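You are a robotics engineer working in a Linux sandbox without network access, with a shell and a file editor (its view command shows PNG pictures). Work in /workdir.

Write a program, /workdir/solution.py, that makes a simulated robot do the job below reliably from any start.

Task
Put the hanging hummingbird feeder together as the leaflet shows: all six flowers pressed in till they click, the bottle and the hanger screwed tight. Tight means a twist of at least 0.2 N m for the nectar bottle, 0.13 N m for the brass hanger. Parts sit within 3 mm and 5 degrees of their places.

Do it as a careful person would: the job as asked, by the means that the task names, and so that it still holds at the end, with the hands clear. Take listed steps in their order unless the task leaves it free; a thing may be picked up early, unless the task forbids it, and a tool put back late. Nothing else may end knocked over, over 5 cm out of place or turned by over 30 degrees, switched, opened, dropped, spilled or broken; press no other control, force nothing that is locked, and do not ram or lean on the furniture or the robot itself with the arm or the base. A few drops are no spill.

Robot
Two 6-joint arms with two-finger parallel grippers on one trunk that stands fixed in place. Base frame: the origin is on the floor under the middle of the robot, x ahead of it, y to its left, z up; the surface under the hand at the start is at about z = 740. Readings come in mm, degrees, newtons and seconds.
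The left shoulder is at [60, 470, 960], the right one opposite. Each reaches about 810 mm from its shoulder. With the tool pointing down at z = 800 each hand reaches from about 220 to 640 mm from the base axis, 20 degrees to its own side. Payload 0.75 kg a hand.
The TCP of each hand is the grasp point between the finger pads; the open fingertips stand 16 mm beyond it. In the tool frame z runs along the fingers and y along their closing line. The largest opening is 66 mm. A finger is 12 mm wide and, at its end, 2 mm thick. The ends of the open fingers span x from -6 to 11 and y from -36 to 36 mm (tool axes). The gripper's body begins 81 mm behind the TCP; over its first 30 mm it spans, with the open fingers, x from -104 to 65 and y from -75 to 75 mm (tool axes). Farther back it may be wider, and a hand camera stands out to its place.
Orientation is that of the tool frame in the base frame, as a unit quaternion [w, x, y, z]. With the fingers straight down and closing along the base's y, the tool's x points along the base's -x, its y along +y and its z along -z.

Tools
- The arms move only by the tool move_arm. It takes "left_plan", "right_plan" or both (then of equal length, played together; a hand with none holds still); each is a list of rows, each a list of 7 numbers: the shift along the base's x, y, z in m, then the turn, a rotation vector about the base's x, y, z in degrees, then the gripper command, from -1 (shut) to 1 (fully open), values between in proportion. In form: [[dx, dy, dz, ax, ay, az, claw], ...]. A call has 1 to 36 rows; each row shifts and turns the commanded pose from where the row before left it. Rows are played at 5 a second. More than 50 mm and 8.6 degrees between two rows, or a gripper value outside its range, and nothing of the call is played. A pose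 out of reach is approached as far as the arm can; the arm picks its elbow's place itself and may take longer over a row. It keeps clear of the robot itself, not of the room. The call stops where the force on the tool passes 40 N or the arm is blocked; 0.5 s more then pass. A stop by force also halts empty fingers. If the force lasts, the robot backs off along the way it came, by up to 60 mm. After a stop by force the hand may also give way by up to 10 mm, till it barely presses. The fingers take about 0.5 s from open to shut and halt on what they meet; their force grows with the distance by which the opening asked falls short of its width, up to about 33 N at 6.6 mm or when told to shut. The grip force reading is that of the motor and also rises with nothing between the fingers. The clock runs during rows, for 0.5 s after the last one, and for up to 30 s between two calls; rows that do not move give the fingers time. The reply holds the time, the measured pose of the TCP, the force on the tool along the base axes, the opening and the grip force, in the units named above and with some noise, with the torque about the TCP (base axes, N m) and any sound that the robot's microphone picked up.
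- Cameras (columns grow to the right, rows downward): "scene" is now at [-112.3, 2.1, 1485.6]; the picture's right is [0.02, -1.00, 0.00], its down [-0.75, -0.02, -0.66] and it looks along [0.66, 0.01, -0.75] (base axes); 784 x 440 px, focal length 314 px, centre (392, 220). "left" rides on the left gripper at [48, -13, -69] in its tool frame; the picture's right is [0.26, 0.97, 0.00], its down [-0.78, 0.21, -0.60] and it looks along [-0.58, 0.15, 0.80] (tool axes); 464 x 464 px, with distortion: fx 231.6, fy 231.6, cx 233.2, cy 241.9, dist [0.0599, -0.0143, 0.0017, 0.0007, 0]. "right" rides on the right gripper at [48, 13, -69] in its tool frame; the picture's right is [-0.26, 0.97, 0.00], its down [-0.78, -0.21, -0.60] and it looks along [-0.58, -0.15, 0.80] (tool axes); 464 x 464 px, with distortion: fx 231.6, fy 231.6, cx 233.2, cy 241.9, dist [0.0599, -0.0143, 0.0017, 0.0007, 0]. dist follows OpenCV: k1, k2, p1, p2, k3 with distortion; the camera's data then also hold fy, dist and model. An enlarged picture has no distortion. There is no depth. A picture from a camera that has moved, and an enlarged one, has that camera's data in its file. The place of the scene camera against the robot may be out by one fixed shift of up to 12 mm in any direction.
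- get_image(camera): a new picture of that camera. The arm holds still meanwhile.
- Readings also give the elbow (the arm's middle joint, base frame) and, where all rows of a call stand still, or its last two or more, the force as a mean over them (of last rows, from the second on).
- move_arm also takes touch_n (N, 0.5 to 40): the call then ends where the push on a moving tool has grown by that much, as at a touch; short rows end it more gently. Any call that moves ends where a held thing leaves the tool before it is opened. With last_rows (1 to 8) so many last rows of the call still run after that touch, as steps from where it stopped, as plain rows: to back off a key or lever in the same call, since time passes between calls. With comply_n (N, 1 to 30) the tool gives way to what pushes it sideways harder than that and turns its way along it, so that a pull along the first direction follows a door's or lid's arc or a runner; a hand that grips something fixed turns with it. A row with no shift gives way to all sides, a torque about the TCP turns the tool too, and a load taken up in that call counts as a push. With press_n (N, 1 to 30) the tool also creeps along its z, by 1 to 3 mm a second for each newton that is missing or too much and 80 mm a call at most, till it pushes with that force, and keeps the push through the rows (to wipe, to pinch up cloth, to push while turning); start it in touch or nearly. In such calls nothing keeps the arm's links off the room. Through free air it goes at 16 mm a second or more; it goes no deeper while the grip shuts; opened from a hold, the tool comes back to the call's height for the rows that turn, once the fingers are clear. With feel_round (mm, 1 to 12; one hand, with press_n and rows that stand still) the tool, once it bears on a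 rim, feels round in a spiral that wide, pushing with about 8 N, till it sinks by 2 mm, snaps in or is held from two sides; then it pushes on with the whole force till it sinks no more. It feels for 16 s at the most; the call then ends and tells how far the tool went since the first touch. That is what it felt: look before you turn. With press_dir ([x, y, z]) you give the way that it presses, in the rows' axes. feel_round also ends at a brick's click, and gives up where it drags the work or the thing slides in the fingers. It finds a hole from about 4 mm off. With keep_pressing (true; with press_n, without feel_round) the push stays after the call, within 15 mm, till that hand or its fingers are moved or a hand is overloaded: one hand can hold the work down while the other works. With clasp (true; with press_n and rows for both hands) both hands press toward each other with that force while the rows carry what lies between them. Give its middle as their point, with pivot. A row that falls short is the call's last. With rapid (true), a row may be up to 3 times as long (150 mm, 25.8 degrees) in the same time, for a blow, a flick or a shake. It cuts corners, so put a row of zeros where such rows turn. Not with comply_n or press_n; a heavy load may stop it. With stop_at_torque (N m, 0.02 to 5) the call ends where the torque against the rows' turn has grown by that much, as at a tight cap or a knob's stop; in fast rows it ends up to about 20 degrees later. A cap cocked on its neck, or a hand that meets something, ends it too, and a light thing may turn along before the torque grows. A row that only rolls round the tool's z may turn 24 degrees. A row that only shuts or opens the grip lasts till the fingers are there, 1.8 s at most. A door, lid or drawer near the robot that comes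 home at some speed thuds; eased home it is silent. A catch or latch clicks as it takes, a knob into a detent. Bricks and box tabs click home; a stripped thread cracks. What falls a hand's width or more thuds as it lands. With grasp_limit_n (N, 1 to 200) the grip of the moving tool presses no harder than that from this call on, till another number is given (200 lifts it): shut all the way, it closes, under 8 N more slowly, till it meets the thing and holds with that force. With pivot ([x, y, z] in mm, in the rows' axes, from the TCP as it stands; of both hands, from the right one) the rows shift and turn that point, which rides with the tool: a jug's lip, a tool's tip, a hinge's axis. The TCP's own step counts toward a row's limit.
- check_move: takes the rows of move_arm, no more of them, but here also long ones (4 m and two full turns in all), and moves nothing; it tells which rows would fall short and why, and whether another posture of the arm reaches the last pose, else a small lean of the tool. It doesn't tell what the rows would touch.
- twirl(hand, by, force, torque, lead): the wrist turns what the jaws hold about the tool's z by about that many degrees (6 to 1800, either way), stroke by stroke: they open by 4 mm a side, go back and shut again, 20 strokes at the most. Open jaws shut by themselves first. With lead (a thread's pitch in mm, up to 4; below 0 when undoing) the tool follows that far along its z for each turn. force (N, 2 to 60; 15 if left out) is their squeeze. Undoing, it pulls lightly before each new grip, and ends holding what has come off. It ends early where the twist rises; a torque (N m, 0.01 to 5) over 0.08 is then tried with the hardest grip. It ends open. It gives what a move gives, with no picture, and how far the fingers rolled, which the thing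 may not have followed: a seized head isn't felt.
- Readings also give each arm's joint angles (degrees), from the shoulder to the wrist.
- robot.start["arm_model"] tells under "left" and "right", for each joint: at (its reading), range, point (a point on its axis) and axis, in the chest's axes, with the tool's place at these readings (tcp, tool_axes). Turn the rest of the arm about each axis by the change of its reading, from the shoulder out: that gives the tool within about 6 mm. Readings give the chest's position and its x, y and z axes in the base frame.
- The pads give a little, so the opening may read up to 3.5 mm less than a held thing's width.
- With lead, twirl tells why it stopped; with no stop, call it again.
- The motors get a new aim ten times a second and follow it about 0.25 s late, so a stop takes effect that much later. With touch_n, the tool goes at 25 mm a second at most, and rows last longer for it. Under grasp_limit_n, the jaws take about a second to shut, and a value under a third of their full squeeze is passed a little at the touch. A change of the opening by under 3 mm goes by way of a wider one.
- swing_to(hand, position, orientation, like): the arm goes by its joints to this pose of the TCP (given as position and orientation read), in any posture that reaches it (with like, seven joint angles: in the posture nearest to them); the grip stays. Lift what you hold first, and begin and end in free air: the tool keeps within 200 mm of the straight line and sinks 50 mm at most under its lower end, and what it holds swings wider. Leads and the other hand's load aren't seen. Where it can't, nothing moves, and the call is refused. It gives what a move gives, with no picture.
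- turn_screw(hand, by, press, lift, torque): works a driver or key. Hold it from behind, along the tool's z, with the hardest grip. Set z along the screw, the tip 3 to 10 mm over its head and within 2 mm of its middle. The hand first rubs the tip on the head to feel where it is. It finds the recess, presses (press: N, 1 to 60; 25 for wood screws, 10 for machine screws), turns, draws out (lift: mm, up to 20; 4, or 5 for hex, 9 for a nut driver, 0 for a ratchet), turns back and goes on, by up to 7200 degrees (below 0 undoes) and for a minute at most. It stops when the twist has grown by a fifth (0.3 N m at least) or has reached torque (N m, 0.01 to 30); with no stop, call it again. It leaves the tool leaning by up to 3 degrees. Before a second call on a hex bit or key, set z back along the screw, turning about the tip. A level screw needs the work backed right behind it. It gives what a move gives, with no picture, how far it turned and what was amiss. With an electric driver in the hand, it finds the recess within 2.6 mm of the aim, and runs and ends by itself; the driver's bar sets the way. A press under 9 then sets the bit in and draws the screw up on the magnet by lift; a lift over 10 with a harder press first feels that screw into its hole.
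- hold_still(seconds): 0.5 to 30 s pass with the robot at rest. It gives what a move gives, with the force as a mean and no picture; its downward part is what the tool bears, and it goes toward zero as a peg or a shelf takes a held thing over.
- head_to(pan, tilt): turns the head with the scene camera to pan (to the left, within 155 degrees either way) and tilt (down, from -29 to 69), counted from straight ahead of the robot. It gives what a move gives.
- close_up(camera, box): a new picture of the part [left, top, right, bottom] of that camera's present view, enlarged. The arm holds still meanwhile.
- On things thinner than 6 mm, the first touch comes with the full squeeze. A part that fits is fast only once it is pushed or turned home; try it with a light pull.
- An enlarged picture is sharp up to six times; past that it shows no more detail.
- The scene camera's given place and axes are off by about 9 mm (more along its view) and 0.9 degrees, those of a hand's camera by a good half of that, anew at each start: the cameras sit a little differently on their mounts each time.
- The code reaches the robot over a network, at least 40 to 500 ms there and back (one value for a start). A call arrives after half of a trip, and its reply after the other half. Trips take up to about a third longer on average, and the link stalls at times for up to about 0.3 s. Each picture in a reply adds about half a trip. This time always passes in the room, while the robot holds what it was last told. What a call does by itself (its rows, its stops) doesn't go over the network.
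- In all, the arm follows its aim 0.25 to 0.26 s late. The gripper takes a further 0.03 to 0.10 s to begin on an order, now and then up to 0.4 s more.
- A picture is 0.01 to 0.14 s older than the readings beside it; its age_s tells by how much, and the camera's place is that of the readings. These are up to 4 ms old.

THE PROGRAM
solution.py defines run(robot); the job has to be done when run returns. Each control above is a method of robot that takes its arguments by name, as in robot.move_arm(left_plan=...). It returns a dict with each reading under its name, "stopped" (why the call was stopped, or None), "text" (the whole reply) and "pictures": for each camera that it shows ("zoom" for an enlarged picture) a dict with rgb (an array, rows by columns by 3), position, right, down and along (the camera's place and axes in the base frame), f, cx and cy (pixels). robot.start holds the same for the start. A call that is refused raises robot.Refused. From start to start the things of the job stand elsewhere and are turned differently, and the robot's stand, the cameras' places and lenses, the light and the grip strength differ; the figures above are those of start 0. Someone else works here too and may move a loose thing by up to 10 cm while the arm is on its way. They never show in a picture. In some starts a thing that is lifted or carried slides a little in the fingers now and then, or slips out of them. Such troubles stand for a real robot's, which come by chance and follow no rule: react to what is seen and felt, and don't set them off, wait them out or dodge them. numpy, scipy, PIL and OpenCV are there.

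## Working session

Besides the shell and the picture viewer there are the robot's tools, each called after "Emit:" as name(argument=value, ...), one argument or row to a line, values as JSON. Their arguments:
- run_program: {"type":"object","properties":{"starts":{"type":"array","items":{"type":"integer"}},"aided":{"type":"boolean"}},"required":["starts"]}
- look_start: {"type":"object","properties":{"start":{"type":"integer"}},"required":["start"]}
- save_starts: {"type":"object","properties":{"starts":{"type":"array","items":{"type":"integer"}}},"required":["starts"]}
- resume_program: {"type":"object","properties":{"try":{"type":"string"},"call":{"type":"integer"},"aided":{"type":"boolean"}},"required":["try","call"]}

Start 0 reads:
time: 0.0
left_position: [278.4, 83.0, 1057.9]
left_orientation: [-0.004, 0.0, 1.0, 0.006]
left_force: [0.5, 0.3, 0.2]
left_ft_torque: [-0.03, -0.01, -0.03]
left_opening: 66.1
left_grasp_force: 0.0
left_joint angles: [60.6, 17.8, 0.0, 66.4, 0.0, 96.6, 60.5]
left_elbow: [133.1, 341.1, 1227.1]
right_position: [360.2, -212.8, 1030.2]
right_orientation: [-0.004, -0.001, 1.0, -0.002]
right_force: [0.8, 0.1, 0.2]
right_ft_torque: [-0.04, 0.01, 0.0]
right_opening: 66.1
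right_grasp_force: 0.0
right_joint angles: [40.5, 7.4, 0.0, 86.4, 0.2, 86.7, 40.4]
right_elbow: [134.1, -406.0, 1250.0]
chest position: [-0.1, 0.1, 959.9]
chest axes: [[1.0, -0.0002, 0.0], [0.0002, 1.0, 0.0], [0.0, 0.0, 1.0]]
head pan, tilt: [1.3, 48.5]
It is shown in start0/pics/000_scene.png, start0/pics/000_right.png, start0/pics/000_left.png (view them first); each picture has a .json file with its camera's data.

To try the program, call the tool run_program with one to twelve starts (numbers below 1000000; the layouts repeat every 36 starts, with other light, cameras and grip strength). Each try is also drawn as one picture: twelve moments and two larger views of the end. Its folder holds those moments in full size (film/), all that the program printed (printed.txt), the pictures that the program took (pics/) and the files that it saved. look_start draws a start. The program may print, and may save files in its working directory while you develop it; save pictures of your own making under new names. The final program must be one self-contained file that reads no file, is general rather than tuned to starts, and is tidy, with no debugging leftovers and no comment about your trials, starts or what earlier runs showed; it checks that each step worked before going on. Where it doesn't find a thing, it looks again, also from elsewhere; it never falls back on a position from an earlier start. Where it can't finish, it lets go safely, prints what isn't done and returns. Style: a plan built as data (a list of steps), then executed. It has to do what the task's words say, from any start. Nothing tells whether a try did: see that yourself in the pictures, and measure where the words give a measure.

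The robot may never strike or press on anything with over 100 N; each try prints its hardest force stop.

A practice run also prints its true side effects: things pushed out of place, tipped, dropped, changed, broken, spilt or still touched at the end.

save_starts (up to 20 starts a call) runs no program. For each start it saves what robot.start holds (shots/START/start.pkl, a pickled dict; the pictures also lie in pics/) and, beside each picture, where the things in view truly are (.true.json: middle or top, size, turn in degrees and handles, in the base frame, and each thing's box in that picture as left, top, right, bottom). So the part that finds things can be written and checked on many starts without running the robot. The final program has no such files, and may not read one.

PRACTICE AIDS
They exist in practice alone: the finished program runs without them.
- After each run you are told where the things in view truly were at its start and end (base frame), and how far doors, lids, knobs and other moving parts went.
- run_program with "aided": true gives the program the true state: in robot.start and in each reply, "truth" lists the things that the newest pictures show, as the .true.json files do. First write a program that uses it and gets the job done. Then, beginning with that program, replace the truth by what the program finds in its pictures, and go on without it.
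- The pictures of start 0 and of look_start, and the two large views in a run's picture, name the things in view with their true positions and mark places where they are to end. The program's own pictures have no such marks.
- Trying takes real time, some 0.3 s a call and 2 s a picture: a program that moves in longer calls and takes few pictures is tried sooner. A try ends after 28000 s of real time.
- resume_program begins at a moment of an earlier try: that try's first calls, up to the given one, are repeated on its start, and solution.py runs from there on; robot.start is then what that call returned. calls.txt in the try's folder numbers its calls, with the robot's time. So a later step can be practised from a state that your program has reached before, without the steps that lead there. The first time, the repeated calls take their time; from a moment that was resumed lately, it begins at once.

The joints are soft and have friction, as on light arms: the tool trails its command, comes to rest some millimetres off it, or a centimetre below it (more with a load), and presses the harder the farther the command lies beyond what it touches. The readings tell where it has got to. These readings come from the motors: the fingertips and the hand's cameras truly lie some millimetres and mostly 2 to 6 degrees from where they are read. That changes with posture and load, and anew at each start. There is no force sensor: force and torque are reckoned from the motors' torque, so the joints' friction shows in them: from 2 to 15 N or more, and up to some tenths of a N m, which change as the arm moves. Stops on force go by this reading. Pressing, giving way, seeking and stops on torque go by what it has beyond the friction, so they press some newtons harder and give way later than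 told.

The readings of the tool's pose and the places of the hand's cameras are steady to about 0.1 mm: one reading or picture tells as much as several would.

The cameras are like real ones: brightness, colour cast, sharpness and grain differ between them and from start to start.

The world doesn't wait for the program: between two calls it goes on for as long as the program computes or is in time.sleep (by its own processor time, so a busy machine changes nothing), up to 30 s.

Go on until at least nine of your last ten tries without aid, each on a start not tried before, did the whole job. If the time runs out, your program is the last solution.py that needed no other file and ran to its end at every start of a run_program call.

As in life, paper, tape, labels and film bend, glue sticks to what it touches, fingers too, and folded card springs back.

```bash
cd /workdir; ls -laR . | head -50; cat start0/pics/*.json; nproc; free -g; python3 -V; pip list 2>/dev/null
```

```text
.:
total 16
drwxr-xr-x  4 agent agent 4096 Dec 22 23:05 .
drwxr-xr-x 22 root  root  4096 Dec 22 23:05 ..
drwxr-xr-x  2 agent agent 4096 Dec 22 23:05 pics
drwxr-xr-x  3 agent agent 4096 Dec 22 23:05 start0

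./pics:
total 8
drwxr-xr-x 2 agent agent 4096 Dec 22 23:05 .
drwxr-xr-x 4 agent agent 4096 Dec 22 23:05 ..

./start0:
total 12
drwxr-xr-x 3 agent agent 4096 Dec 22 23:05 .
drwxr-xr-x 4 agent agent 4096 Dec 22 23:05 ..
drwxr-xr-x 2 agent agent 4096 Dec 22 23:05 pics

./start0/pics:
total 1172
drwxr-xr-x 2 agent agent   4096 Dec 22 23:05 .
drwxr-xr-x 3 agent agent   4096 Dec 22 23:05 ..
-rw-r--r-- 1 agent agent    272 Jan  1  1970 000_left.json
-rw-r--r-- 1 agent agent 265389 Jan  1  1970 000_left.png
-rw-r--r-- 1 agent agent    276 Jan  1  1970 000_right.json
-rw-r--r-- 1 agent agent 299655 Jan  1  1970 000_right.png
-rw-r--r-- 1 agent agent    194 Jan  1  1970 000_scene.json
-rw-r--r-- 1 agent agent 607146 Jan  1  1970 000_scene.png
{"position": [231.4, 70.2, 1127.1], "right": [-0.2528, 0.9674, 0.0139], "down": [0.7801, 0.1954, 0.5944], "along": [0.5723, 0.1611, -0.804], "f": 231.6, "cx": 233.2, "cy": 241.9, "fy": 231.6, "dist": [0.0599, -0.0143, 0.0017, 0.0007, 0], "model": "radial", "age_s": 0.038}{"position": [313.2, -200.0, 1100.0], "right": [0.2567, 0.9665, -0.0043], "down": [0.7803, -0.2047, 0.5909], "along": [0.5702, -0.155, -0.8067], "f": 231.6, "cx": 233.2, "cy": 241.9, "fy": 231.6, "dist": [0.0599, -0.0143, 0.0017, 0.0007, 0], "model": "radial", "age_s": 0.035}{"position": [-112.3, 2.1, 1485.6], "right": [0.0217, -0.9998, 0.0], "down": [-0.7492, -0.0163, -0.6621], "along": [0.662, 0.0144, -0.7494], "f": 314.4, "cx": 392.0, "cy": 220.0, "age_s": 0.025}2
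               total        used        free      shared  buff/cache   available
Mem:               3           0           3           0           0           3
Swap:              0           0           0
Python 3.13.15
```

View /workdir/start0/pics/000_scene.png

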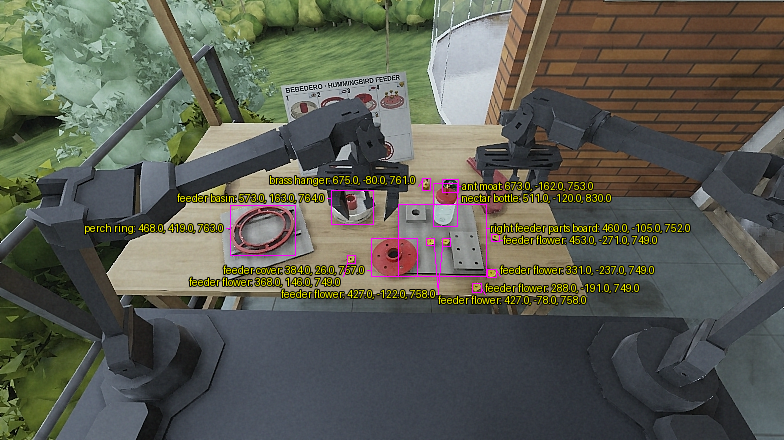

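View /workdir/start0/pics/000_right.png

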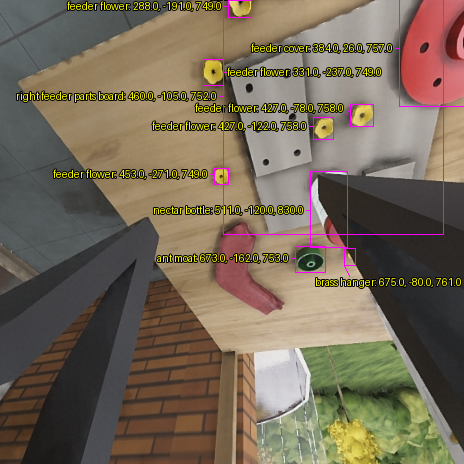

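View /workdir/start0/pics/000_left.png

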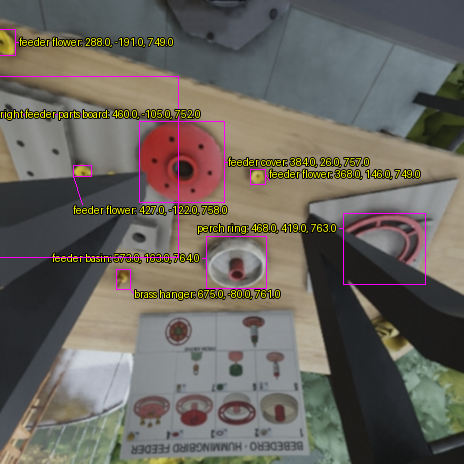

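Emit:
save_starts(
  starts=[0,1,2,3,4,5,6,7,8,9,10,11,12,13,14,15,16,17,18,19],
)

```text
shots/0: start.pkl, pics/000_scene.true.json, pics/000_right.true.json, pics/000_left.true.json
shots/1: start.pkl, pics/000_scene.true.json, pics/000_right.true.json, pics/000_left.true.json
shots/2: start.pkl, pics/000_scene.true.json, pics/000_right.true.json, pics/000_left.true.json
shots/3: start.pkl, pics/000_scene.true.json, pics/000_right.true.json, pics/000_left.true.json
shots/4: start.pkl, pics/000_scene.true.json, pics/000_right.true.json, pics/000_left.true.json
shots/5: start.pkl, pics/000_scene.true.json, pics/000_right.true.json, pics/000_left.true.json
shots/6: start.pkl, pics/000_scene.true.json, pics/000_right.true.json, pics/000_left.true.json
shots/7: start.pkl, pics/000_scene.true.json, pics/000_right.true.json, pics/000_left.true.json
shots/8: start.pkl, pics/000_scene.true.json, pics/000_right.true.json, pics/000_left.true.json
shots/9: start.pkl, pics/000_scene.true.json, pics/000_right.true.json, pics/000_left.true.json
shots/10: start.pkl, pics/000_scene.true.json, pics/000_right.true.json, pics/000_left.true.json
shots/11: start.pkl, pics/000_scene.true.json, pics/000_right.true.json, pics/000_left.true.json
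shots/12: start.pkl, pics/000_scene.true.json, pics/000_right.true.json, pics/000_left.true.json
shots/13: start.pkl, pics/000_scene.true.json, pics/000_right.true.json, pics/000_left.true.json
shots/14: start.pkl, pics/000_scene.true.json, pics/000_right.true.json, pics/000_left.true.json
shots/15: start.pkl, pics/000_scene.true.json, pics/000_right.true.json, pics/000_left.true.json
shots/16: start.pkl, pics/000_scene.true.json, pics/000_right.true.json, pics/000_left.true.json
shots/17: start.pkl, pics/000_scene.true.json, pics/000_right.true.json, pics/000_left.true.json
shots/18: start.pkl, pics/000_scene.true.json, pics/000_right.true.json, pics/000_left.true.json
shots/19: start.pkl, pics/000_scene.true.json, pics/000_right.true.json, pics/000_left.true.json
```

```bash
cd /workdir; ls shots shots/0 shots/0/pics; cat shots/0/pics/*scene*.true.json; python3 -c "
import pickle
d=pickle.load(open('shots/0/start.pkl','rb'))
for k,v in d.items():
    if k!='pictures': print(k, v if k!='text' else v[:3000])
"; python3 -c "import numpy, scipy, cv2, PIL; print(numpy.__version__, scipy.__version__, cv2.__version__, PIL.__version__)"; python3 -c "import matplotlib"; python3 -c "import sklearn"; python3 -c "import torch"; which gcc g++
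```

```text
shots:
0
1
10
11
12
13
14
15
16
17
18
19
2
3
4
5
6
7
8
9

shots/0:
pics
start.pkl

shots/0/pics:
000_left.json
000_left.png
000_left.true.json
000_right.json
000_right.png
000_right.true.json
000_scene.json
000_scene.png
000_scene.true.json
{"time_s": 0.0, "things": [{"name": "feeder basin", "centre": [573.0, 163.0, 764.0], "size": [134.0, 134.0, 48.0], "yaw": 83.0, "tilt": 0, "foot_top_z": [740.0, 788.0], "box": [331, 190, 373, 224]}, {"name": "perch ring", "centre": [468.0, 419.0, 763.0], "size": [184.0, 184.0, 9.0], "yaw": -66.0, "tilt": 0, "foot_top_z": [759.0, 768.0], "box": [230, 205, 295, 255]}, {"name": "feeder cover", "centre": [384.0, 26.0, 757.0], "size": [126.0, 126.0, 18.0], "yaw": 88.0, "tilt": 7, "foot_top_z": [740.0, 774.0], "box": [371, 238, 417, 276]}, {"name": "ant moat", "centre": [673.0, -162.0, 753.0], "size": [52.0, 52.0, 26.0], "yaw": 109.0, "tilt": 0, "foot_top_z": [740.0, 766.0], "box": [442, 179, 458, 192]}, {"name": "feeder flower", "centre": [368.0, 146.0, 749.0], "size": [23.0, 22.0, 18.0], "yaw": 33.0, "tilt": 0, "foot_top_z": [740.0, 758.0], "box": [347, 255, 355, 263]}, {"name": "feeder flower", "centre": [331.0, -237.0, 749.0], "size": [23.0, 22.0, 18.0], "yaw": -9.0, "tilt": 0, "foot_top_z": [740.0, 758.0], "box": [487, 269, 496, 277]}, {"name": "feeder flower", "centre": [427.0, -122.0, 758.0], "size": [23.0, 22.0, 18.0], "yaw": -4.0, "tilt": 0, "foot_top_z": [749.0, 767.0], "box": [442, 238, 450, 246]}, {"name": "feeder flower", "centre": [288.0, -191.0, 749.0], "size": [23.0, 22.0, 18.0], "yaw": -166.0, "tilt": 0, "foot_top_z": [740.0, 758.0], "box": [472, 283, 481, 292]}, {"name": "feeder flower", "centre": [427.0, -78.0, 758.0], "size": [23.0, 22.0, 18.0], "yaw": 158.0, "tilt": 0, "foot_top_z": [749.0, 767.0], "box": [426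, 238, 434, 245]}, {"name": "feeder flower", "centre": [453.0, -271.0, 749.0], "size": [23.0, 22.0, 18.0], "yaw": -78.0, "tilt": 0, "foot_top_z": [740.0, 758.0], "box": [491, 234, 499, 241]}, {"name": "nectar bottle", "centre": [511.0, -120.0, 830.0], "size": [58.0, 58.0, 162.0], "yaw": -3.0, "tilt": 0, "foot_top_z": [749.0, 911.0], "box": [433, 183, 457, 226]}, {"name": "brass hanger", "centre": [675.0, -80.0, 761.0], "size": [26.0, 26.0, 41.0], "yaw": -23.0, "tilt": 0, "foot_top_z": [740.0, 781.0], "box": [422, 178, 430, 190]}, {"name": "right feeder parts board", "centre": [460.0, -105.0, 752.0], "size": [240.0, 260.0, 25.0], "yaw": -90.0, "tilt": 0, "foot_top_z": [740.0, 765.0], "box": [398, 204, 486, 276]}]}stopped None
text time: 0.0
left_position: [278.4, 83.0, 1057.9]
left_orientation: [-0.004, 0.0, 1.0, 0.006]
left_force: [0.5, 0.3, 0.2]
left_ft_torque: [-0.03, -0.01, -0.03]
left_opening: 66.1
left_grasp_force: 0.0
left_joint angles: [60.6, 17.8, 0.0, 66.4, 0.0, 96.6, 60.5]
left_elbow: [133.1, 341.1, 1227.1]
right_position: [360.2, -212.8, 1030.2]
right_orientation: [-0.004, -0.001, 1.0, -0.002]
right_force: [0.8, 0.1, 0.2]
right_ft_torque: [-0.04, 0.01, 0.0]
right_opening: 66.1
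right_grasp_force: 0.0
right_joint angles: [40.5, 7.4, 0.0, 86.4, 0.2, 86.7, 40.4]
right_elbow: [134.1, -406.0, 1250.0]
chest position: [-0.1, 0.1, 959.9]
chest axes: [[1.0, -0.0002, 0.0], [0.0002, 1.0, 0.0], [0.0, 0.0, 1.0]]
head pan, tilt: [1.3, 48.5]
time 0.0
left_position [278.4, 83.0, 1057.9]
left_orientation [-0.004, 0.0, 1.0, 0.006]
left_force [0.5, 0.3, 0.2]
left_ft_torque [-0.03, -0.01, -0.03]
left_opening 66.1
left_grasp_force 0.0
left_joint angles [60.6, 17.8, 0.0, 66.4, 0.0, 96.6, 60.5]
left_elbow [133.1, 341.1, 1227.1]
right_position [360.2, -212.8, 1030.2]
right_orientation [-0.004, -0.001, 1.0, -0.002]
right_force [0.8, 0.1, 0.2]
right_ft_torque [-0.04, 0.01, 0.0]
right_opening 66.1
right_grasp_force 0.0
right_joint angles [40.5, 7.4, 0.0, 86.4, 0.2, 86.7, 40.4]
right_elbow [134.1, -406.0, 1250.0]
chest position [-0.1, 0.1, 959.9]
chest axes [[1.0, -0.0002, 0.0], [0.0002, 1.0, 0.0], [0.0, 0.0, 1.0]]
head pan, tilt [1.3, 48.5]
arm_model {'left': {'at': [60.56, 17.82, 0.01, 66.4, 0.04, 96.57, 60.49], 'range': [[-175.0, 175.0], [-104.0, 70.0], [0.0, 0.0], [2.0, 178.0], [-175.0, 175.0], [-105.0, 126.0], [-175.0, 175.0]], 'point': [[60.0, 470.0, -48.1], [60.0, 470.0, 0.0], [60.0, 470.0, 0.0], [133.0, 340.7, 267.4], [230.8, 167.4, 287.5], [279.7, 80.7, 297.6], [278.9, 82.0, 192.9]], 'axis': [[0.0, 0.0, -1.0], [0.8709, 0.4915, 0.0], [0.0, 0.0, 0.0], [0.8709, 0.4915, 0.0], [-0.489, 0.8664, -0.1007], [0.8709, 0.4915, -0.0007], [0.0074, -0.0117, 0.9999]], 'slides': [False, False, False, False, False, False, False], 'tcp': [278.3, 83.1, 97.9], 'tool_axes': [[-1.0, 0.0005, 0.0066], [0.0006, 0.9999, 0.0117], [-0.0066, 0.0117, -0.9999]]}, 'right': {'at': [40.52, 7.42, 0.0, 86.37, 0.19, 86.74, 40.37], 'range': [[-175.0, 175.0], [-104.0, 70.0], [0.0, 0.0], [2.0, 178.0], [-175.0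, 175.0], [-105.0, 126.0], [-175.0, 175.0]], 'point': [[60.0, -470.0, -48.0], [60.0, -470.0, 0.0], [60.0, -470.0, 0.0], [134.4, -406.5, 289.8], [286.1, -276.8, 276.6], [361.9, -212.0, 269.9], [360.9, -212.3, 165.2]], 'axis': [[0.0, 0.0, 1.0], [-0.6497, 0.7602, 0.0], [0.0, 0.0, 0.0], [-0.6497, 0.7602, 0.0], [0.7585, 0.6483, -0.0662], [-0.6495, 0.7603, 0.0033], [-0.0093, -0.0035, -1.0]], 'slides': [False, False, False, False, False, False, False], 'tcp': [360.1, -212.7, 70.2], 'tool_axes': [[-1.0, -0.0015, 0.0085], [-0.0016, 1.0, -0.0035], [-0.0085, -0.0035, -1.0]]}}
2.3.5 1.16.1 4.12.0 12.3.0Traceback (most recent call last):
  File "<string>", line 1, in <module>
    import matplotlib
ModuleNotFoundError: No module named 'matplotlib'
Traceback (most recent call last):
  File "<string>", line 1, in <module>
    import sklearn
ModuleNotFoundError: No module named 'sklearn'
Traceback (most recent call last):
  File "<string>", line 1, in <module>
    import torch
ModuleNotFoundError: No module named 'torch'
which: no gcc in (/usr/local/sbin:/usr/local/bin:/usr/sbin:/usr/bin:/sbin:/bin)
which: no g++ in (/usr/local/sbin:/usr/local/bin:/usr/sbin:/usr/bin:/sbin:/bin)
```

```bash
cd /workdir; cat > solution.py <<'EOF'
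import numpy as np
from PIL import Image
def run(robot):
    z=[0]*6
    r=robot.move_arm(left_plan=[[-0.005,0.04,0,0,0,0,1]]*6, right_plan=[[-0.01,-0.03,0,0,0,0,1]]*6)
    print(r['text']); print(r.keys(), r['pictures'].keys())
    r=robot.get_image(camera='scene')
    print(r['text']); print(r.keys(), r['pictures'].keys())
    r=robot.close_up(camera='scene', box=[270,60,430,180])
    print(r['text']); print({k:(v if k!='rgb' else v.shape) for k,v in r['pictures']['zoom'].items()})
    r=robot.close_up(camera='scene', box=[320,170,520,300])
    print({k:(v if k!='rgb' else v.shape) for k,v in r['pictures']['zoom'].items()})
    r=robot.close_up(camera='scene', box=[210,170,390,280])
    r=robot.close_up(camera='scene', box=[400,160,490,240])
    print({k:(v if k!='rgb' else v.shape) for k,v in r['pictures']['zoom'].items()})
    print(r.get('truth'))
    print(dir(robot))
EOF
```

```text
(no output)
```

Emit:
run_program(
  starts=[0],
  aided=true,
)

```text
start 0: the program ran to its end; ended at 3 s after 6 calls; force stops 0; side effects: none; picture: runs/002_start0/film.png
truly, at the start (base frame, mm): feeder basin middle [573.0, 163.0, 764.0], turned 83.0 degrees; perch ring middle [468.0, 419.0, 763.0], turned -66.0 degrees; feeder cover middle [384.0, 26.0, 757.0], turned 88.0 degrees; ant moat middle [673.0, -162.0, 753.0], turned 109.0 degrees; feeder flower middle [368.0, 146.0, 749.0], turned 33.0 degrees; feeder flower middle [331.0, -237.0, 749.0], turned -9.0 degrees; feeder flower middle [427.0, -122.0, 758.0], turned -4.0 degrees; feeder flower middle [288.0, -191.0, 749.0], turned -166.0 degrees; feeder flower middle [427.0, -78.0, 758.0], turned 158.0 degrees; feeder flower middle [453.0, -271.0, 749.0], turned -78.0 degrees;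 nectar bottle middle [511.0, -120.0, 830.0], turned -3.0 degrees; brass hanger middle [675.0, -80.0, 761.0], turned -23.0 degrees; right feeder parts board middle [460.0, -105.0, 752.0], turned -90.0 degrees
truly, at the end (base frame, mm): feeder basin middle [573.0, 163.0, 764.0], turned 83.0 degrees; perch ring middle [468.0, 419.0, 763.0], turned -66.0 degrees; feeder cover middle [384.0, 26.0, 757.0], turned 88.0 degrees; ant moat middle [673.0, -162.0, 753.0], turned 109.0 degrees; feeder flower middle [368.0, 146.0, 749.0], turned 33.0 degrees; feeder flower middle [331.0, -237.0, 749.0], turned -9.0 degrees; feeder flower middle [427.0, -122.0, 758.0], turned -4.0 degrees; feeder flower middle [288.0, -191.0, 749.0], turned -166.0 degrees; feeder flower middle [427.0, -78.0, 758.0], turned 158.0 degrees; feeder flower middle [453.0, -271.0, 749.0], turned -78.0 degrees; nectar bottle middle [511.0, -120.0, 830.0], turned -3.0 degrees; brass hanger middle [675.0, -80.0, 761.0], turned -23.0 degrees; left feeder parts board middle [468.0, 419.0, 749.0], turned -66.0 degrees; right feeder parts board middle [460.0, -105.0, 752.0], turned -90.0 degrees
b': (440, 784, 3)}
[{'name': 'feeder basin', 'centre': [573.0, 163.0, 764.0], 'size': [134.0, 134.0, 48.0], 'yaw': 83.0, 'tilt': 0, 'foot_top_z': [740.0, 788.0]}, {'name': 'perch ring', 'centre': [468.0, 419.0, 763.0], 'size': [184.0, 184.0, 9.0], 'yaw': -66.0, 'tilt': 0, 'foot_top_z': [759.0, 768.0]}, {'name': 'feeder cover', 'centre': [384.0, 26.0, 757.0], 'size': [126.0, 126.0, 18.0], 'yaw': 88.0, 'tilt': 7, 'foot_top_z': [740.0, 774.0]}, {'name': 'ant moat', 'centre': [673.0, -162.0, 753.0], 'size': [52.0, 52.0, 26.0], 'yaw': 109.0, 'tilt': 0, 'foot_top_z': [740.0, 766.0]}, {'name': 'feeder flower', 'centre': [368.0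, 146.0, 749.0], 'size': [23.0, 22.0, 18.0], 'yaw': 33.0, 'tilt': 0, 'foot_top_z': [740.0, 758.0]}, {'name': 'feeder flower', 'centre': [331.0, -237.0, 749.0], 'size': [23.0, 22.0, 18.0], 'yaw': -9.0, 'tilt': 0, 'foot_top_z': [740.0, 758.0]}, {'name': 'feeder flower', 'centre': [427.0, -122.0, 758.0], 'size': [23.0, 22.0, 18.0], 'yaw': -4.0, 'tilt': 0, 'foot_top_z': [749.0, 767.0]}, {'name': 'feeder flower', 'centre': [288.0, -191.0, 749.0], 'size': [23.0, 22.0, 18.0], 'yaw': -166.0, 'tilt': 0, 'foot_top_z': [740.0, 758.0]}, {'name': 'feeder flower', 'centre': [427.0, -78.0, 758.0], 'size': [23.0, 22.0, 18.0], 'yaw': 158.0, 'tilt': 0, 'foot_top_z': [749.0, 767.0]}, {'name': 'feeder flower', 'centre': [453.0, -271.0, 749.0], 'size': [23.0, 22.0, 18.0], 'yaw': -78.0, 'tilt': 0, 'foot_top_z': [740.0, 758.0]}, {'name': 'nectar bottle', 'centre': [511.0, -120.0, 830.0], 'size': [58.0, 58.0, 162.0], 'yaw': -3.0, 'tilt': 0, 'foot_top_z': [749.0, 911.0]}, {'name': 'brass hanger', 'centre': [675.0, -80.0, 761.0], 'size': [26.0, 26.0, 41.0], 'yaw': -23.0, 'tilt': 0, 'foot_top_z': [740.0, 781.0]}, {'name': 'left feeder parts board', 'centre': [468.0, 419.0, 749.0], 'size': [240.0, 260.0, 19.0], 'yaw': -66.0, 'tilt': 0, 'foot_top_z': [740.0, 759.0]}, {'name': 'right feeder parts board', 'centre': [460.0, -105.0, 752.0], 'size': [240.0, 260.0, 25.0], 'yaw': -90.0, 'tilt': 0, 'foot_top_z': [740.0, 765.0]}]
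['Refused', '__class__', '__delattr__', '__dict__', '__dir__', '__doc__', '__eq__', '__firstlineno__', '__format__', '__ge__', '__getattr__', '__getattribute__', '__getstate__', '__gt__', '__hash__', '__init__', '__init_subclass__', '__le__', '__lt__', '__module__', '__ne__', '__new__', '__reduce__', '__reduce_ex__', '__repr__', '__setattr__', '__sizeof__', '__static_attributes__', '__str__', '__subclasshook__', '__weakref__', '_answer', '_n', 'start']
```

```bash
cd /workdir; ls -R runs/002_start0; cat runs/002_start0/printed.txt | cut -c1-400 | head -80; cat runs/002_start0/calls.txt
```

```text
runs/002_start0:
calls.txt
film
film.png
pics
printed.txt
solution.py

runs/002_start0/film:
00_0s.png
01_0s.png
02_0s.png
03_2s.png
04_2s.png
05_2s.png
06_2s.png
07_2s.png
08_2s.png
09_3s.png
10_3s.png
11_3s.png

runs/002_start0/pics:
000_left.json
000_left.png
000_right.json
000_right.png
000_scene.json
000_scene.png
002_scene.json
002_scene.png
003_zoom.json
003_zoom.png
004_zoom.json
004_zoom.png
005_zoom.json
005_zoom.png
006_zoom.json
006_zoom.png
time: 1.9
left_position: [250.0, 319.2, 1062.7]
left_orientation: [-0.005, 0.002, 1.0, 0.004]
left_force: [2.0, -2.0, 0.8]
left_ft_torque: [-0.05, -0.07, 0.01]
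left_opening: 66.1
left_grasp_force: 0.0
left_joint angles: [38.4, -21.6, 0.0, 111.3, 0.0, 90.9, 38.2]
left_elbow: [17.2, 503.9, 1260.9]
right_position: [303.8, -389.6, 1031.5]
right_orientation: [-0.004, -0.001, 1.0, 0.0]
right_force: [2.7, 1.5, 1.2]
right_ft_torque: [0.04, -0.09, 0.01]
right_opening: 66.1
right_grasp_force: 0.0
right_joint angles: [18.1, -18.8, 0.0, 114.9, 0.1, 84.3, 18.0]
right_elbow: [22.0, -482.1, 1263.1]
left joints allow a turn about the tool's z of: [210.0, -130.0]
right joints allow a turn about the tool's z of: [150.0, -190.0]
chest position: [-0.1, 0.1, 959.9]
chest axes: [[1.0, 0.0, 0.0], [0.0, 1.0, 0.0], [0.0, 0.0, 1.0]]
head pan, tilt: [1.3, 48.5]
dict_keys(['stopped', 'text', 'time', 'left_position', 'left_orientation', 'left_force', 'left_ft_torque', 'left_opening', 'left_grasp_force', 'left_joint angles', 'left_elbow', 'right_position', 'right_orientation', 'right_force', 'right_ft_torque', 'right_opening', 'right_grasp_force', 'right_joint angles', 'right_elbow', "left joints allow a turn about the tool's z of", "right joints allow a tu
taken
dict_keys(['stopped', 'text', 'taken', 'truth', 'pictures']) dict_keys(['scene'])
3.67 times; it has an f, cx and cy of its own
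{'position': array([-112.3,    2.1, 1485.6]), 'right': array([ 0.0219, -0.9998,  0.    ]), 'down': array([-0.7492, -0.0164, -0.6621]), 'along': array([ 0.662 ,  0.0145, -0.7494]), 'f': 1152.7, 'cx': 546.0, 'cy': 586.7, 'age_s': 0.03, 'rgb': (440, 784, 3)}
{'position': array([-112.3,    2.1, 1485.6]), 'right': array([ 0.0219, -0.9998,  0.    ]), 'down': array([-0.7492, -0.0164, -0.6621]), 'along': array([ 0.662 ,  0.0145, -0.7494]), 'f': 1064.0, 'cx': 297.2, 'cy': 169.2, 'age_s': 0.036, 'rgb': (440, 784, 3)}
{'position': array([-112.3,    2.1, 1485.6]), 'right': array([ 0.0219, -0.9998,  0.    ]), 'down': array([-0.7492, -0.0164, -0.6621]), 'along': array([ 0.662 ,  0.0145, -0.7494]), 'f': 1729.0, 'cx': 100.5, 'cy': 330.0, 'age_s': 0.04, 'rgb': (440, 784, 3)}
[{'name': 'feeder basin', 'centre': [573.0, 163.0, 764.0], 'size': [134.0, 134.0, 48.0], 'yaw': 83.0, 'tilt': 0, 'foot_top_z': [740.0, 788.0]}, {'name': 'perch ring', 'centre': [468.0, 419.0, 763.0], 'size': [184.0, 184.0, 9.0], 'yaw': -66.0, 'tilt': 0, 'foot_top_z': [759.0, 768.0]}, {'name': 'feeder cover', 'centre': [384.0, 26.0, 757.0], 'size': [126.0, 126.0, 18.0], 'yaw': 88.0, 'tilt': 7, 'foo
['Refused', '__class__', '__delattr__', '__dict__', '__dir__', '__doc__', '__eq__', '__firstlineno__', '__format__', '__ge__', '__getattr__', '__getattribute__', '__getstate__', '__gt__', '__hash__', '__init__', '__init_subclass__', '__le__', '__lt__', '__module__', '__ne__', '__new__', '__reduce__', '__reduce_ex__', '__repr__', '__setattr__', '__sizeof__', '__static_attributes__', '__str__', '__s
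1 1.9 s move_arm
2 2.0 s get_image
3 2.3 s close_up
4 2.5 s close_up
5 2.8 s close_up
6 3.1 s close_up
```

View /workdir/runs/002_start0/film.png

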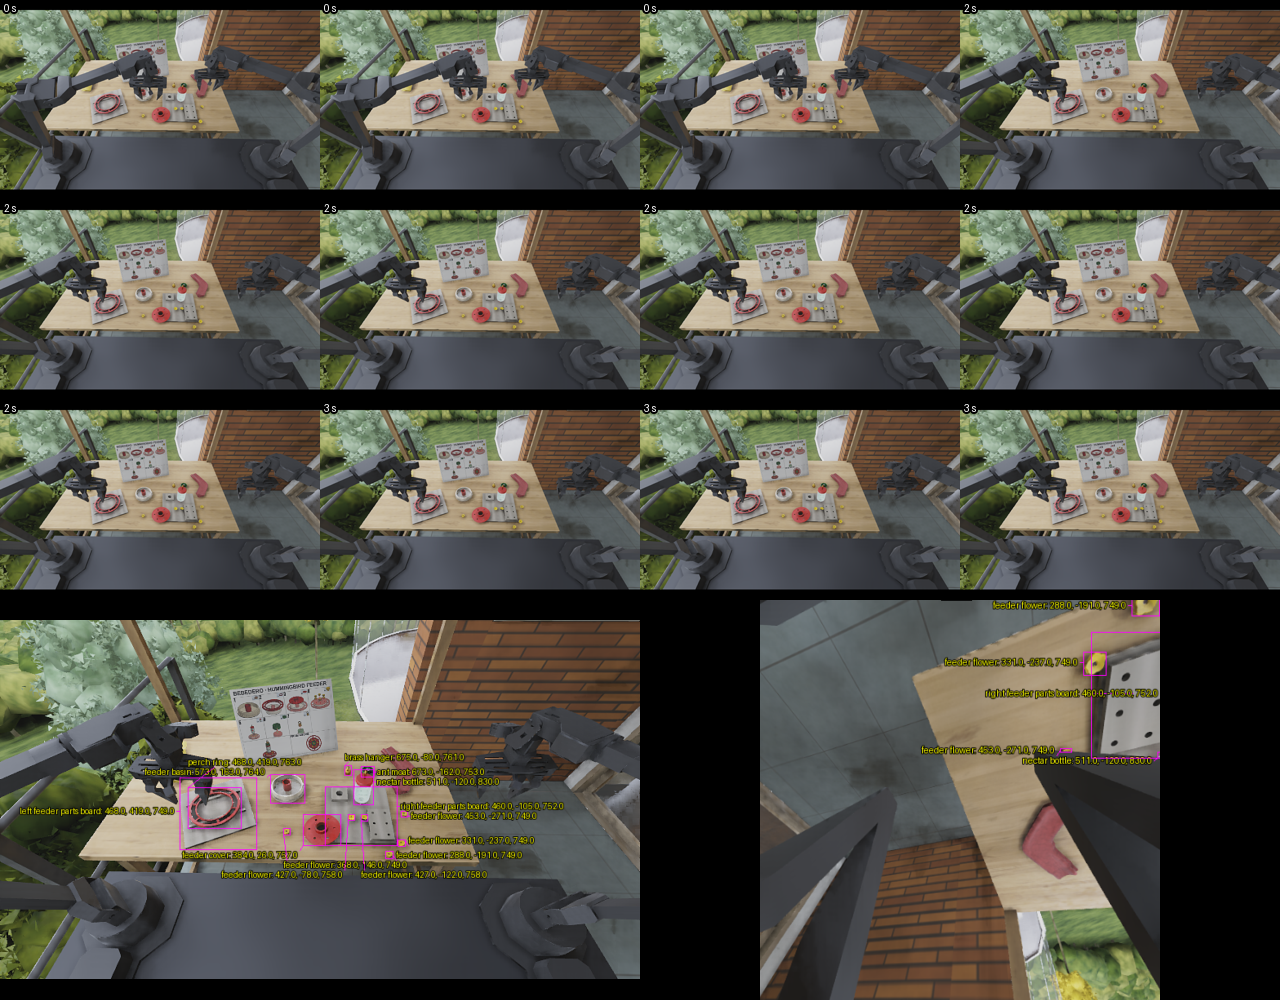

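View /workdir/runs/002_start0/pics/003_zoom.png

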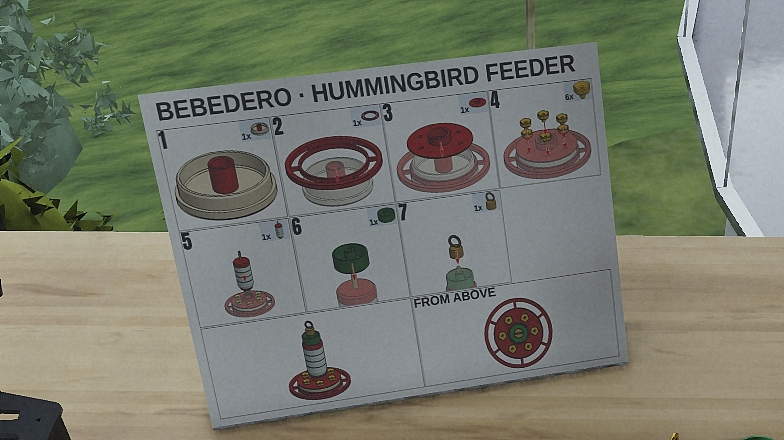

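View /workdir/runs/002_start0/pics/004_zoom.png

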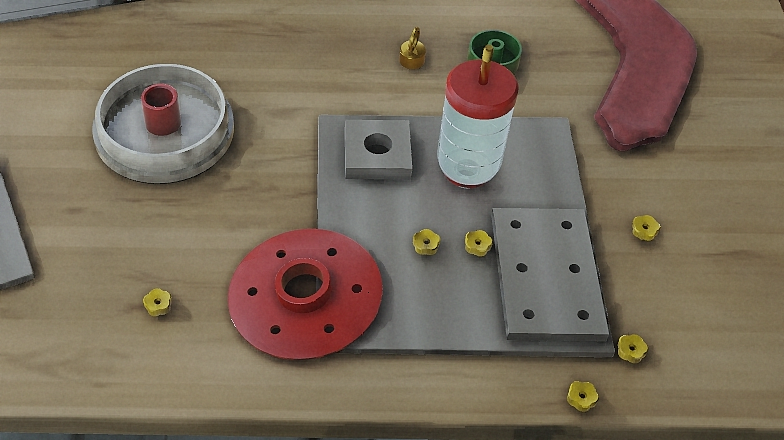

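View /workdir/runs/002_start0/pics/005_zoom.png

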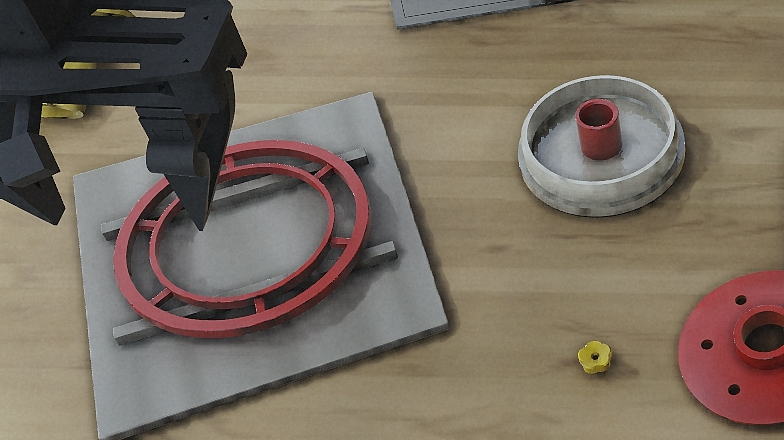

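View /workdir/runs/002_start0/pics/006_zoom.png

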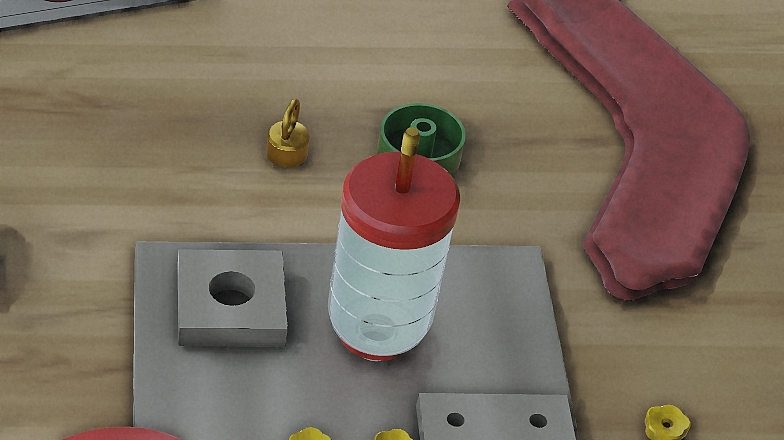

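```bash
cd /workdir; mkdir -p tmp; cat > montage.py <<'EOF'
import sys, cv2, numpy as np
def montage(ims, cols, out, labels=None):
    h=max(i.shape[0] for i in ims); w=max(i.shape[1] for i in ims)
    rows=(len(ims)+cols-1)//cols
    M=np.zeros((rows*h,cols*w,3),np.uint8)
    for k,im in enumerate(ims):
        if im.ndim==2: im=cv2.cvtColor(im,cv2.COLOR_GRAY2BGR)
        im=im.copy()
        if labels: cv2.putText(im,str(labels[k]),(3,14),0,0.5,(0,255,255),1)
        M[(k//cols)*h:(k//cols)*h+im.shape[0],(k%cols)*w:(k%cols)*w+im.shape[1]]=im
    cv2.imwrite(out,M)
if __name__=='__main__':
    # montage.py out cols scale files...
    out=sys.argv[1]; cols=int(sys.argv[2]); s=float(sys.argv[3])
    fs=sys.argv[4:]
    montage([cv2.resize(cv2.imread(f),None,fx=s,fy=s,interpolation=cv2.INTER_AREA) for f in fs],cols,out,[f.split('/')[-1][:-4] for f in fs])
EOF
python3 - <<'EOF'
import pickle, cv2, json, numpy as np
from montage import montage
ims=[]
for s in range(20):
    d=pickle.load(open(f'shots/{s}/start.pkl','rb'))
    im=d['pictures']['scene']['rgb'][:,:,::-1]
    ims.append(im[60:330,170:610].copy())
    print(s, d['left_position'], d['right_position'], d['head pan, tilt'], d['pictures']['scene']['position'], d['chest position'])
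montage(ims,4,'tmp/m.png',list(range(20)))
for s in range(20):
    th={}
    for c in ['scene','left','right']:
        for t in json.load(open(f'shots/{s}/pics/000_{c}.true.json'))['things']:
            th[(t['name'],tuple(t['centre']))]=t
    print(s, '; '.join(f"{k[0].split()[-1] if 'board' not in k[0] else k[0][0]+'B'} {int(k[1][0])},{int(k[1][1])},{int(k[1][2])}"+(f" t{t['tilt']}" if t['tilt'] else '')+(f" y{int(t['yaw'])}" if 'board' in k[0] else '') for k,t in sorted(th.items())))
EOF
```

```text
0 [278.4, 83.0, 1057.9] [360.2, -212.8, 1030.2] [1.3, 48.5] [-112.3    2.1 1485.6] [-0.1, 0.1, 959.9]
1 [359.7, 276.8, 1012.9] [348.1, -63.9, 1023.1] [23.6, 50.3] [-122.2   37.1 1482.6] [0.1, -0.2, 959.9]
2 [374.9, 269.8, 1047.4] [349.2, -58.3, 1007.1] [15.0, 56.1] [-125.2   22.  1473.6] [-0.1, -0.1, 959.8]
3 [392.0, 306.9, 1013.1] [286.6, -44.4, 1040.0] [24.1, 53.0] [-125.7   36.4 1478.4] [0.1, -0.1, 959.9]
4 [326.0, 262.3, 1077.7] [353.2, 16.9, 954.0] [31.8, 50.8] [-128.8   48.5 1482. ] [-0.2, 0.1, 960.0]
5 [361.2, 393.6, 1027.1] [289.2, 17.6, 995.4] [-0.3, 60.8] [-1.292e+02 -4.000e-01  1.467e+03] [-0.1, 0.0, 960.1]
6 [336.3, 111.4, 1041.4] [264.8, -117.2, 1073.4] [12.0, 51.9] [-118.5   18.8 1480.2] [-0.1, 0.0, 960.0]
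7 [348.4, 355.2, 1055.7] [289.0, 19.8, 998.9] [10.8, 59.0] [-127.9   15.1 1469.5] [-0.1, 0.1, 960.2]
8 [332.7, 122.0, 1026.7] [307.9, -175.4, 1077.1] [-13.5, 51.6] [-118.6  -21.1 1480.5] [-0.1, -0.0, 959.9]
9 [356.5, 218.5, 1013.7] [344.1, -82.5, 980.2] [15.0, 60.5] [-131.3   20.2 1467.5] [-0.2, -0.0, 960.1]
10 [357.5, 477.2, 1040.6] [288.1, 21.4, 953.9] [31.5, 48.2] [-125.9   49.7 1486.1] [0.1, 0.2, 959.8]
11 [398.5, 236.7, 1025.5] [281.1, -69.8, 956.2] [18.2, 62.7] [-135.9   23.5 1464.5] [-0.0, -0.1, 959.8]
12 [335.9, 375.8, 1064.7] [288.1, 25.4, 954.1] [29.7, 54.8] [-131.7   42.9 1475.6] [0.1, 0.1, 960.0]
13 [329.0, 132.0, 1059.0] [278.2, -82.7, 1079.2] [16.2, 52.3] [-120.5   25.2 1479.6] [-0.2, -0.0, 959.9]
14 [307.1, 178.2, 1078.9] [316.8, -158.9, 1060.7] [-2.2, 42.7] [-105.8   -3.9 1495.6] [-0.0, 0.1, 960.1]
15 [400.9, 347.0, 1076.3] [353.4, 13.1, 953.9] [17.0, 43.3] [-110.7   29.5 1494.4] [-0.0, -0.0, 960.0]
16 [322.0, 148.2, 1037.7] [366.7, -200.8, 1002.9] [-2.0, 55.2] [-121.    -2.9 1475. ] [0.2, -0.1, 959.9]
17 [354.7, 223.0, 1073.8] [277.3, -84.4, 1050.6] [0.7, 55.4] [-1.2130e+02  1.1000e+00  1.4747e+03] [-0.2, 0.3, 959.9]
18 [442.9, 358.9, 1045.2] [348.1, -64.0, 1015.3] [0.8, 57.7] [-1.2460e+02  1.2000e+00  1.4713e+03] [-0.1, -0.1, 960.2]
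19 [381.8, 232.1, 987.4] [284.2, -57.3, 1049.6] [0.8, 59.2] [-1.2670e+02  1.1000e+00  1.4693e+03] [0.2, 0.1, 960.0]
0 moat 673,-162,753; hanger 675,-80,761; basin 573,163,764; cover 384,26,757 t7; flower 288,-191,749; flower 331,-237,749; flower 368,146,749; flower 427,-122,758; flower 427,-78,758; flower 453,-271,749; bottle 511,-120,830; ring 468,419,763; rB 460,-105,752 y-90
1 moat 500,-118,762; hanger 610,116,761; basin 554,301,764; cover 361,119,758 t8; flower 340,-138,749; flower 346,19,758; flower 461,130,749; flower 468,-194,749; flower 486,-44,758; flower 605,-85,749; lB 444,551,749 y-83; bottle 627,1,821; ring 444,551,763; rB 460,-5,752 y-90
2 moat 659,202,753; hanger 478,-9,770; basin 492,288,764; cover 362,48,758; flower 332,226,749; flower 358,-199,749; flower 372,215,749; flower 487,-200,749; flower 510,-134,749; flower 636,123,749; lB 449,523,749 y-80; bottle 534,150,821; ring 449,523,763; rB 460,-5,752 y-90
3 moat 590,33,753; hanger 532,-104,750 t111; basin 429,295,764; cover 290,101,758; flower 284,212,749; flower 294,-176,749; flower 321,-14,758; flower 386,-20,758; flower 415,138,749; flower 465,128,749; leaflet 763,209,873; lB 349,539,749 y-84; bottle 407,-85,830; ring 349,539,763; rB 360,-5,752 y-90Traceback (most recent call last):
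  File "<stdin>", line 15, in <module>
  File "<stdin>", line 15, in <genexpr>
KeyError: 'tilt'
```

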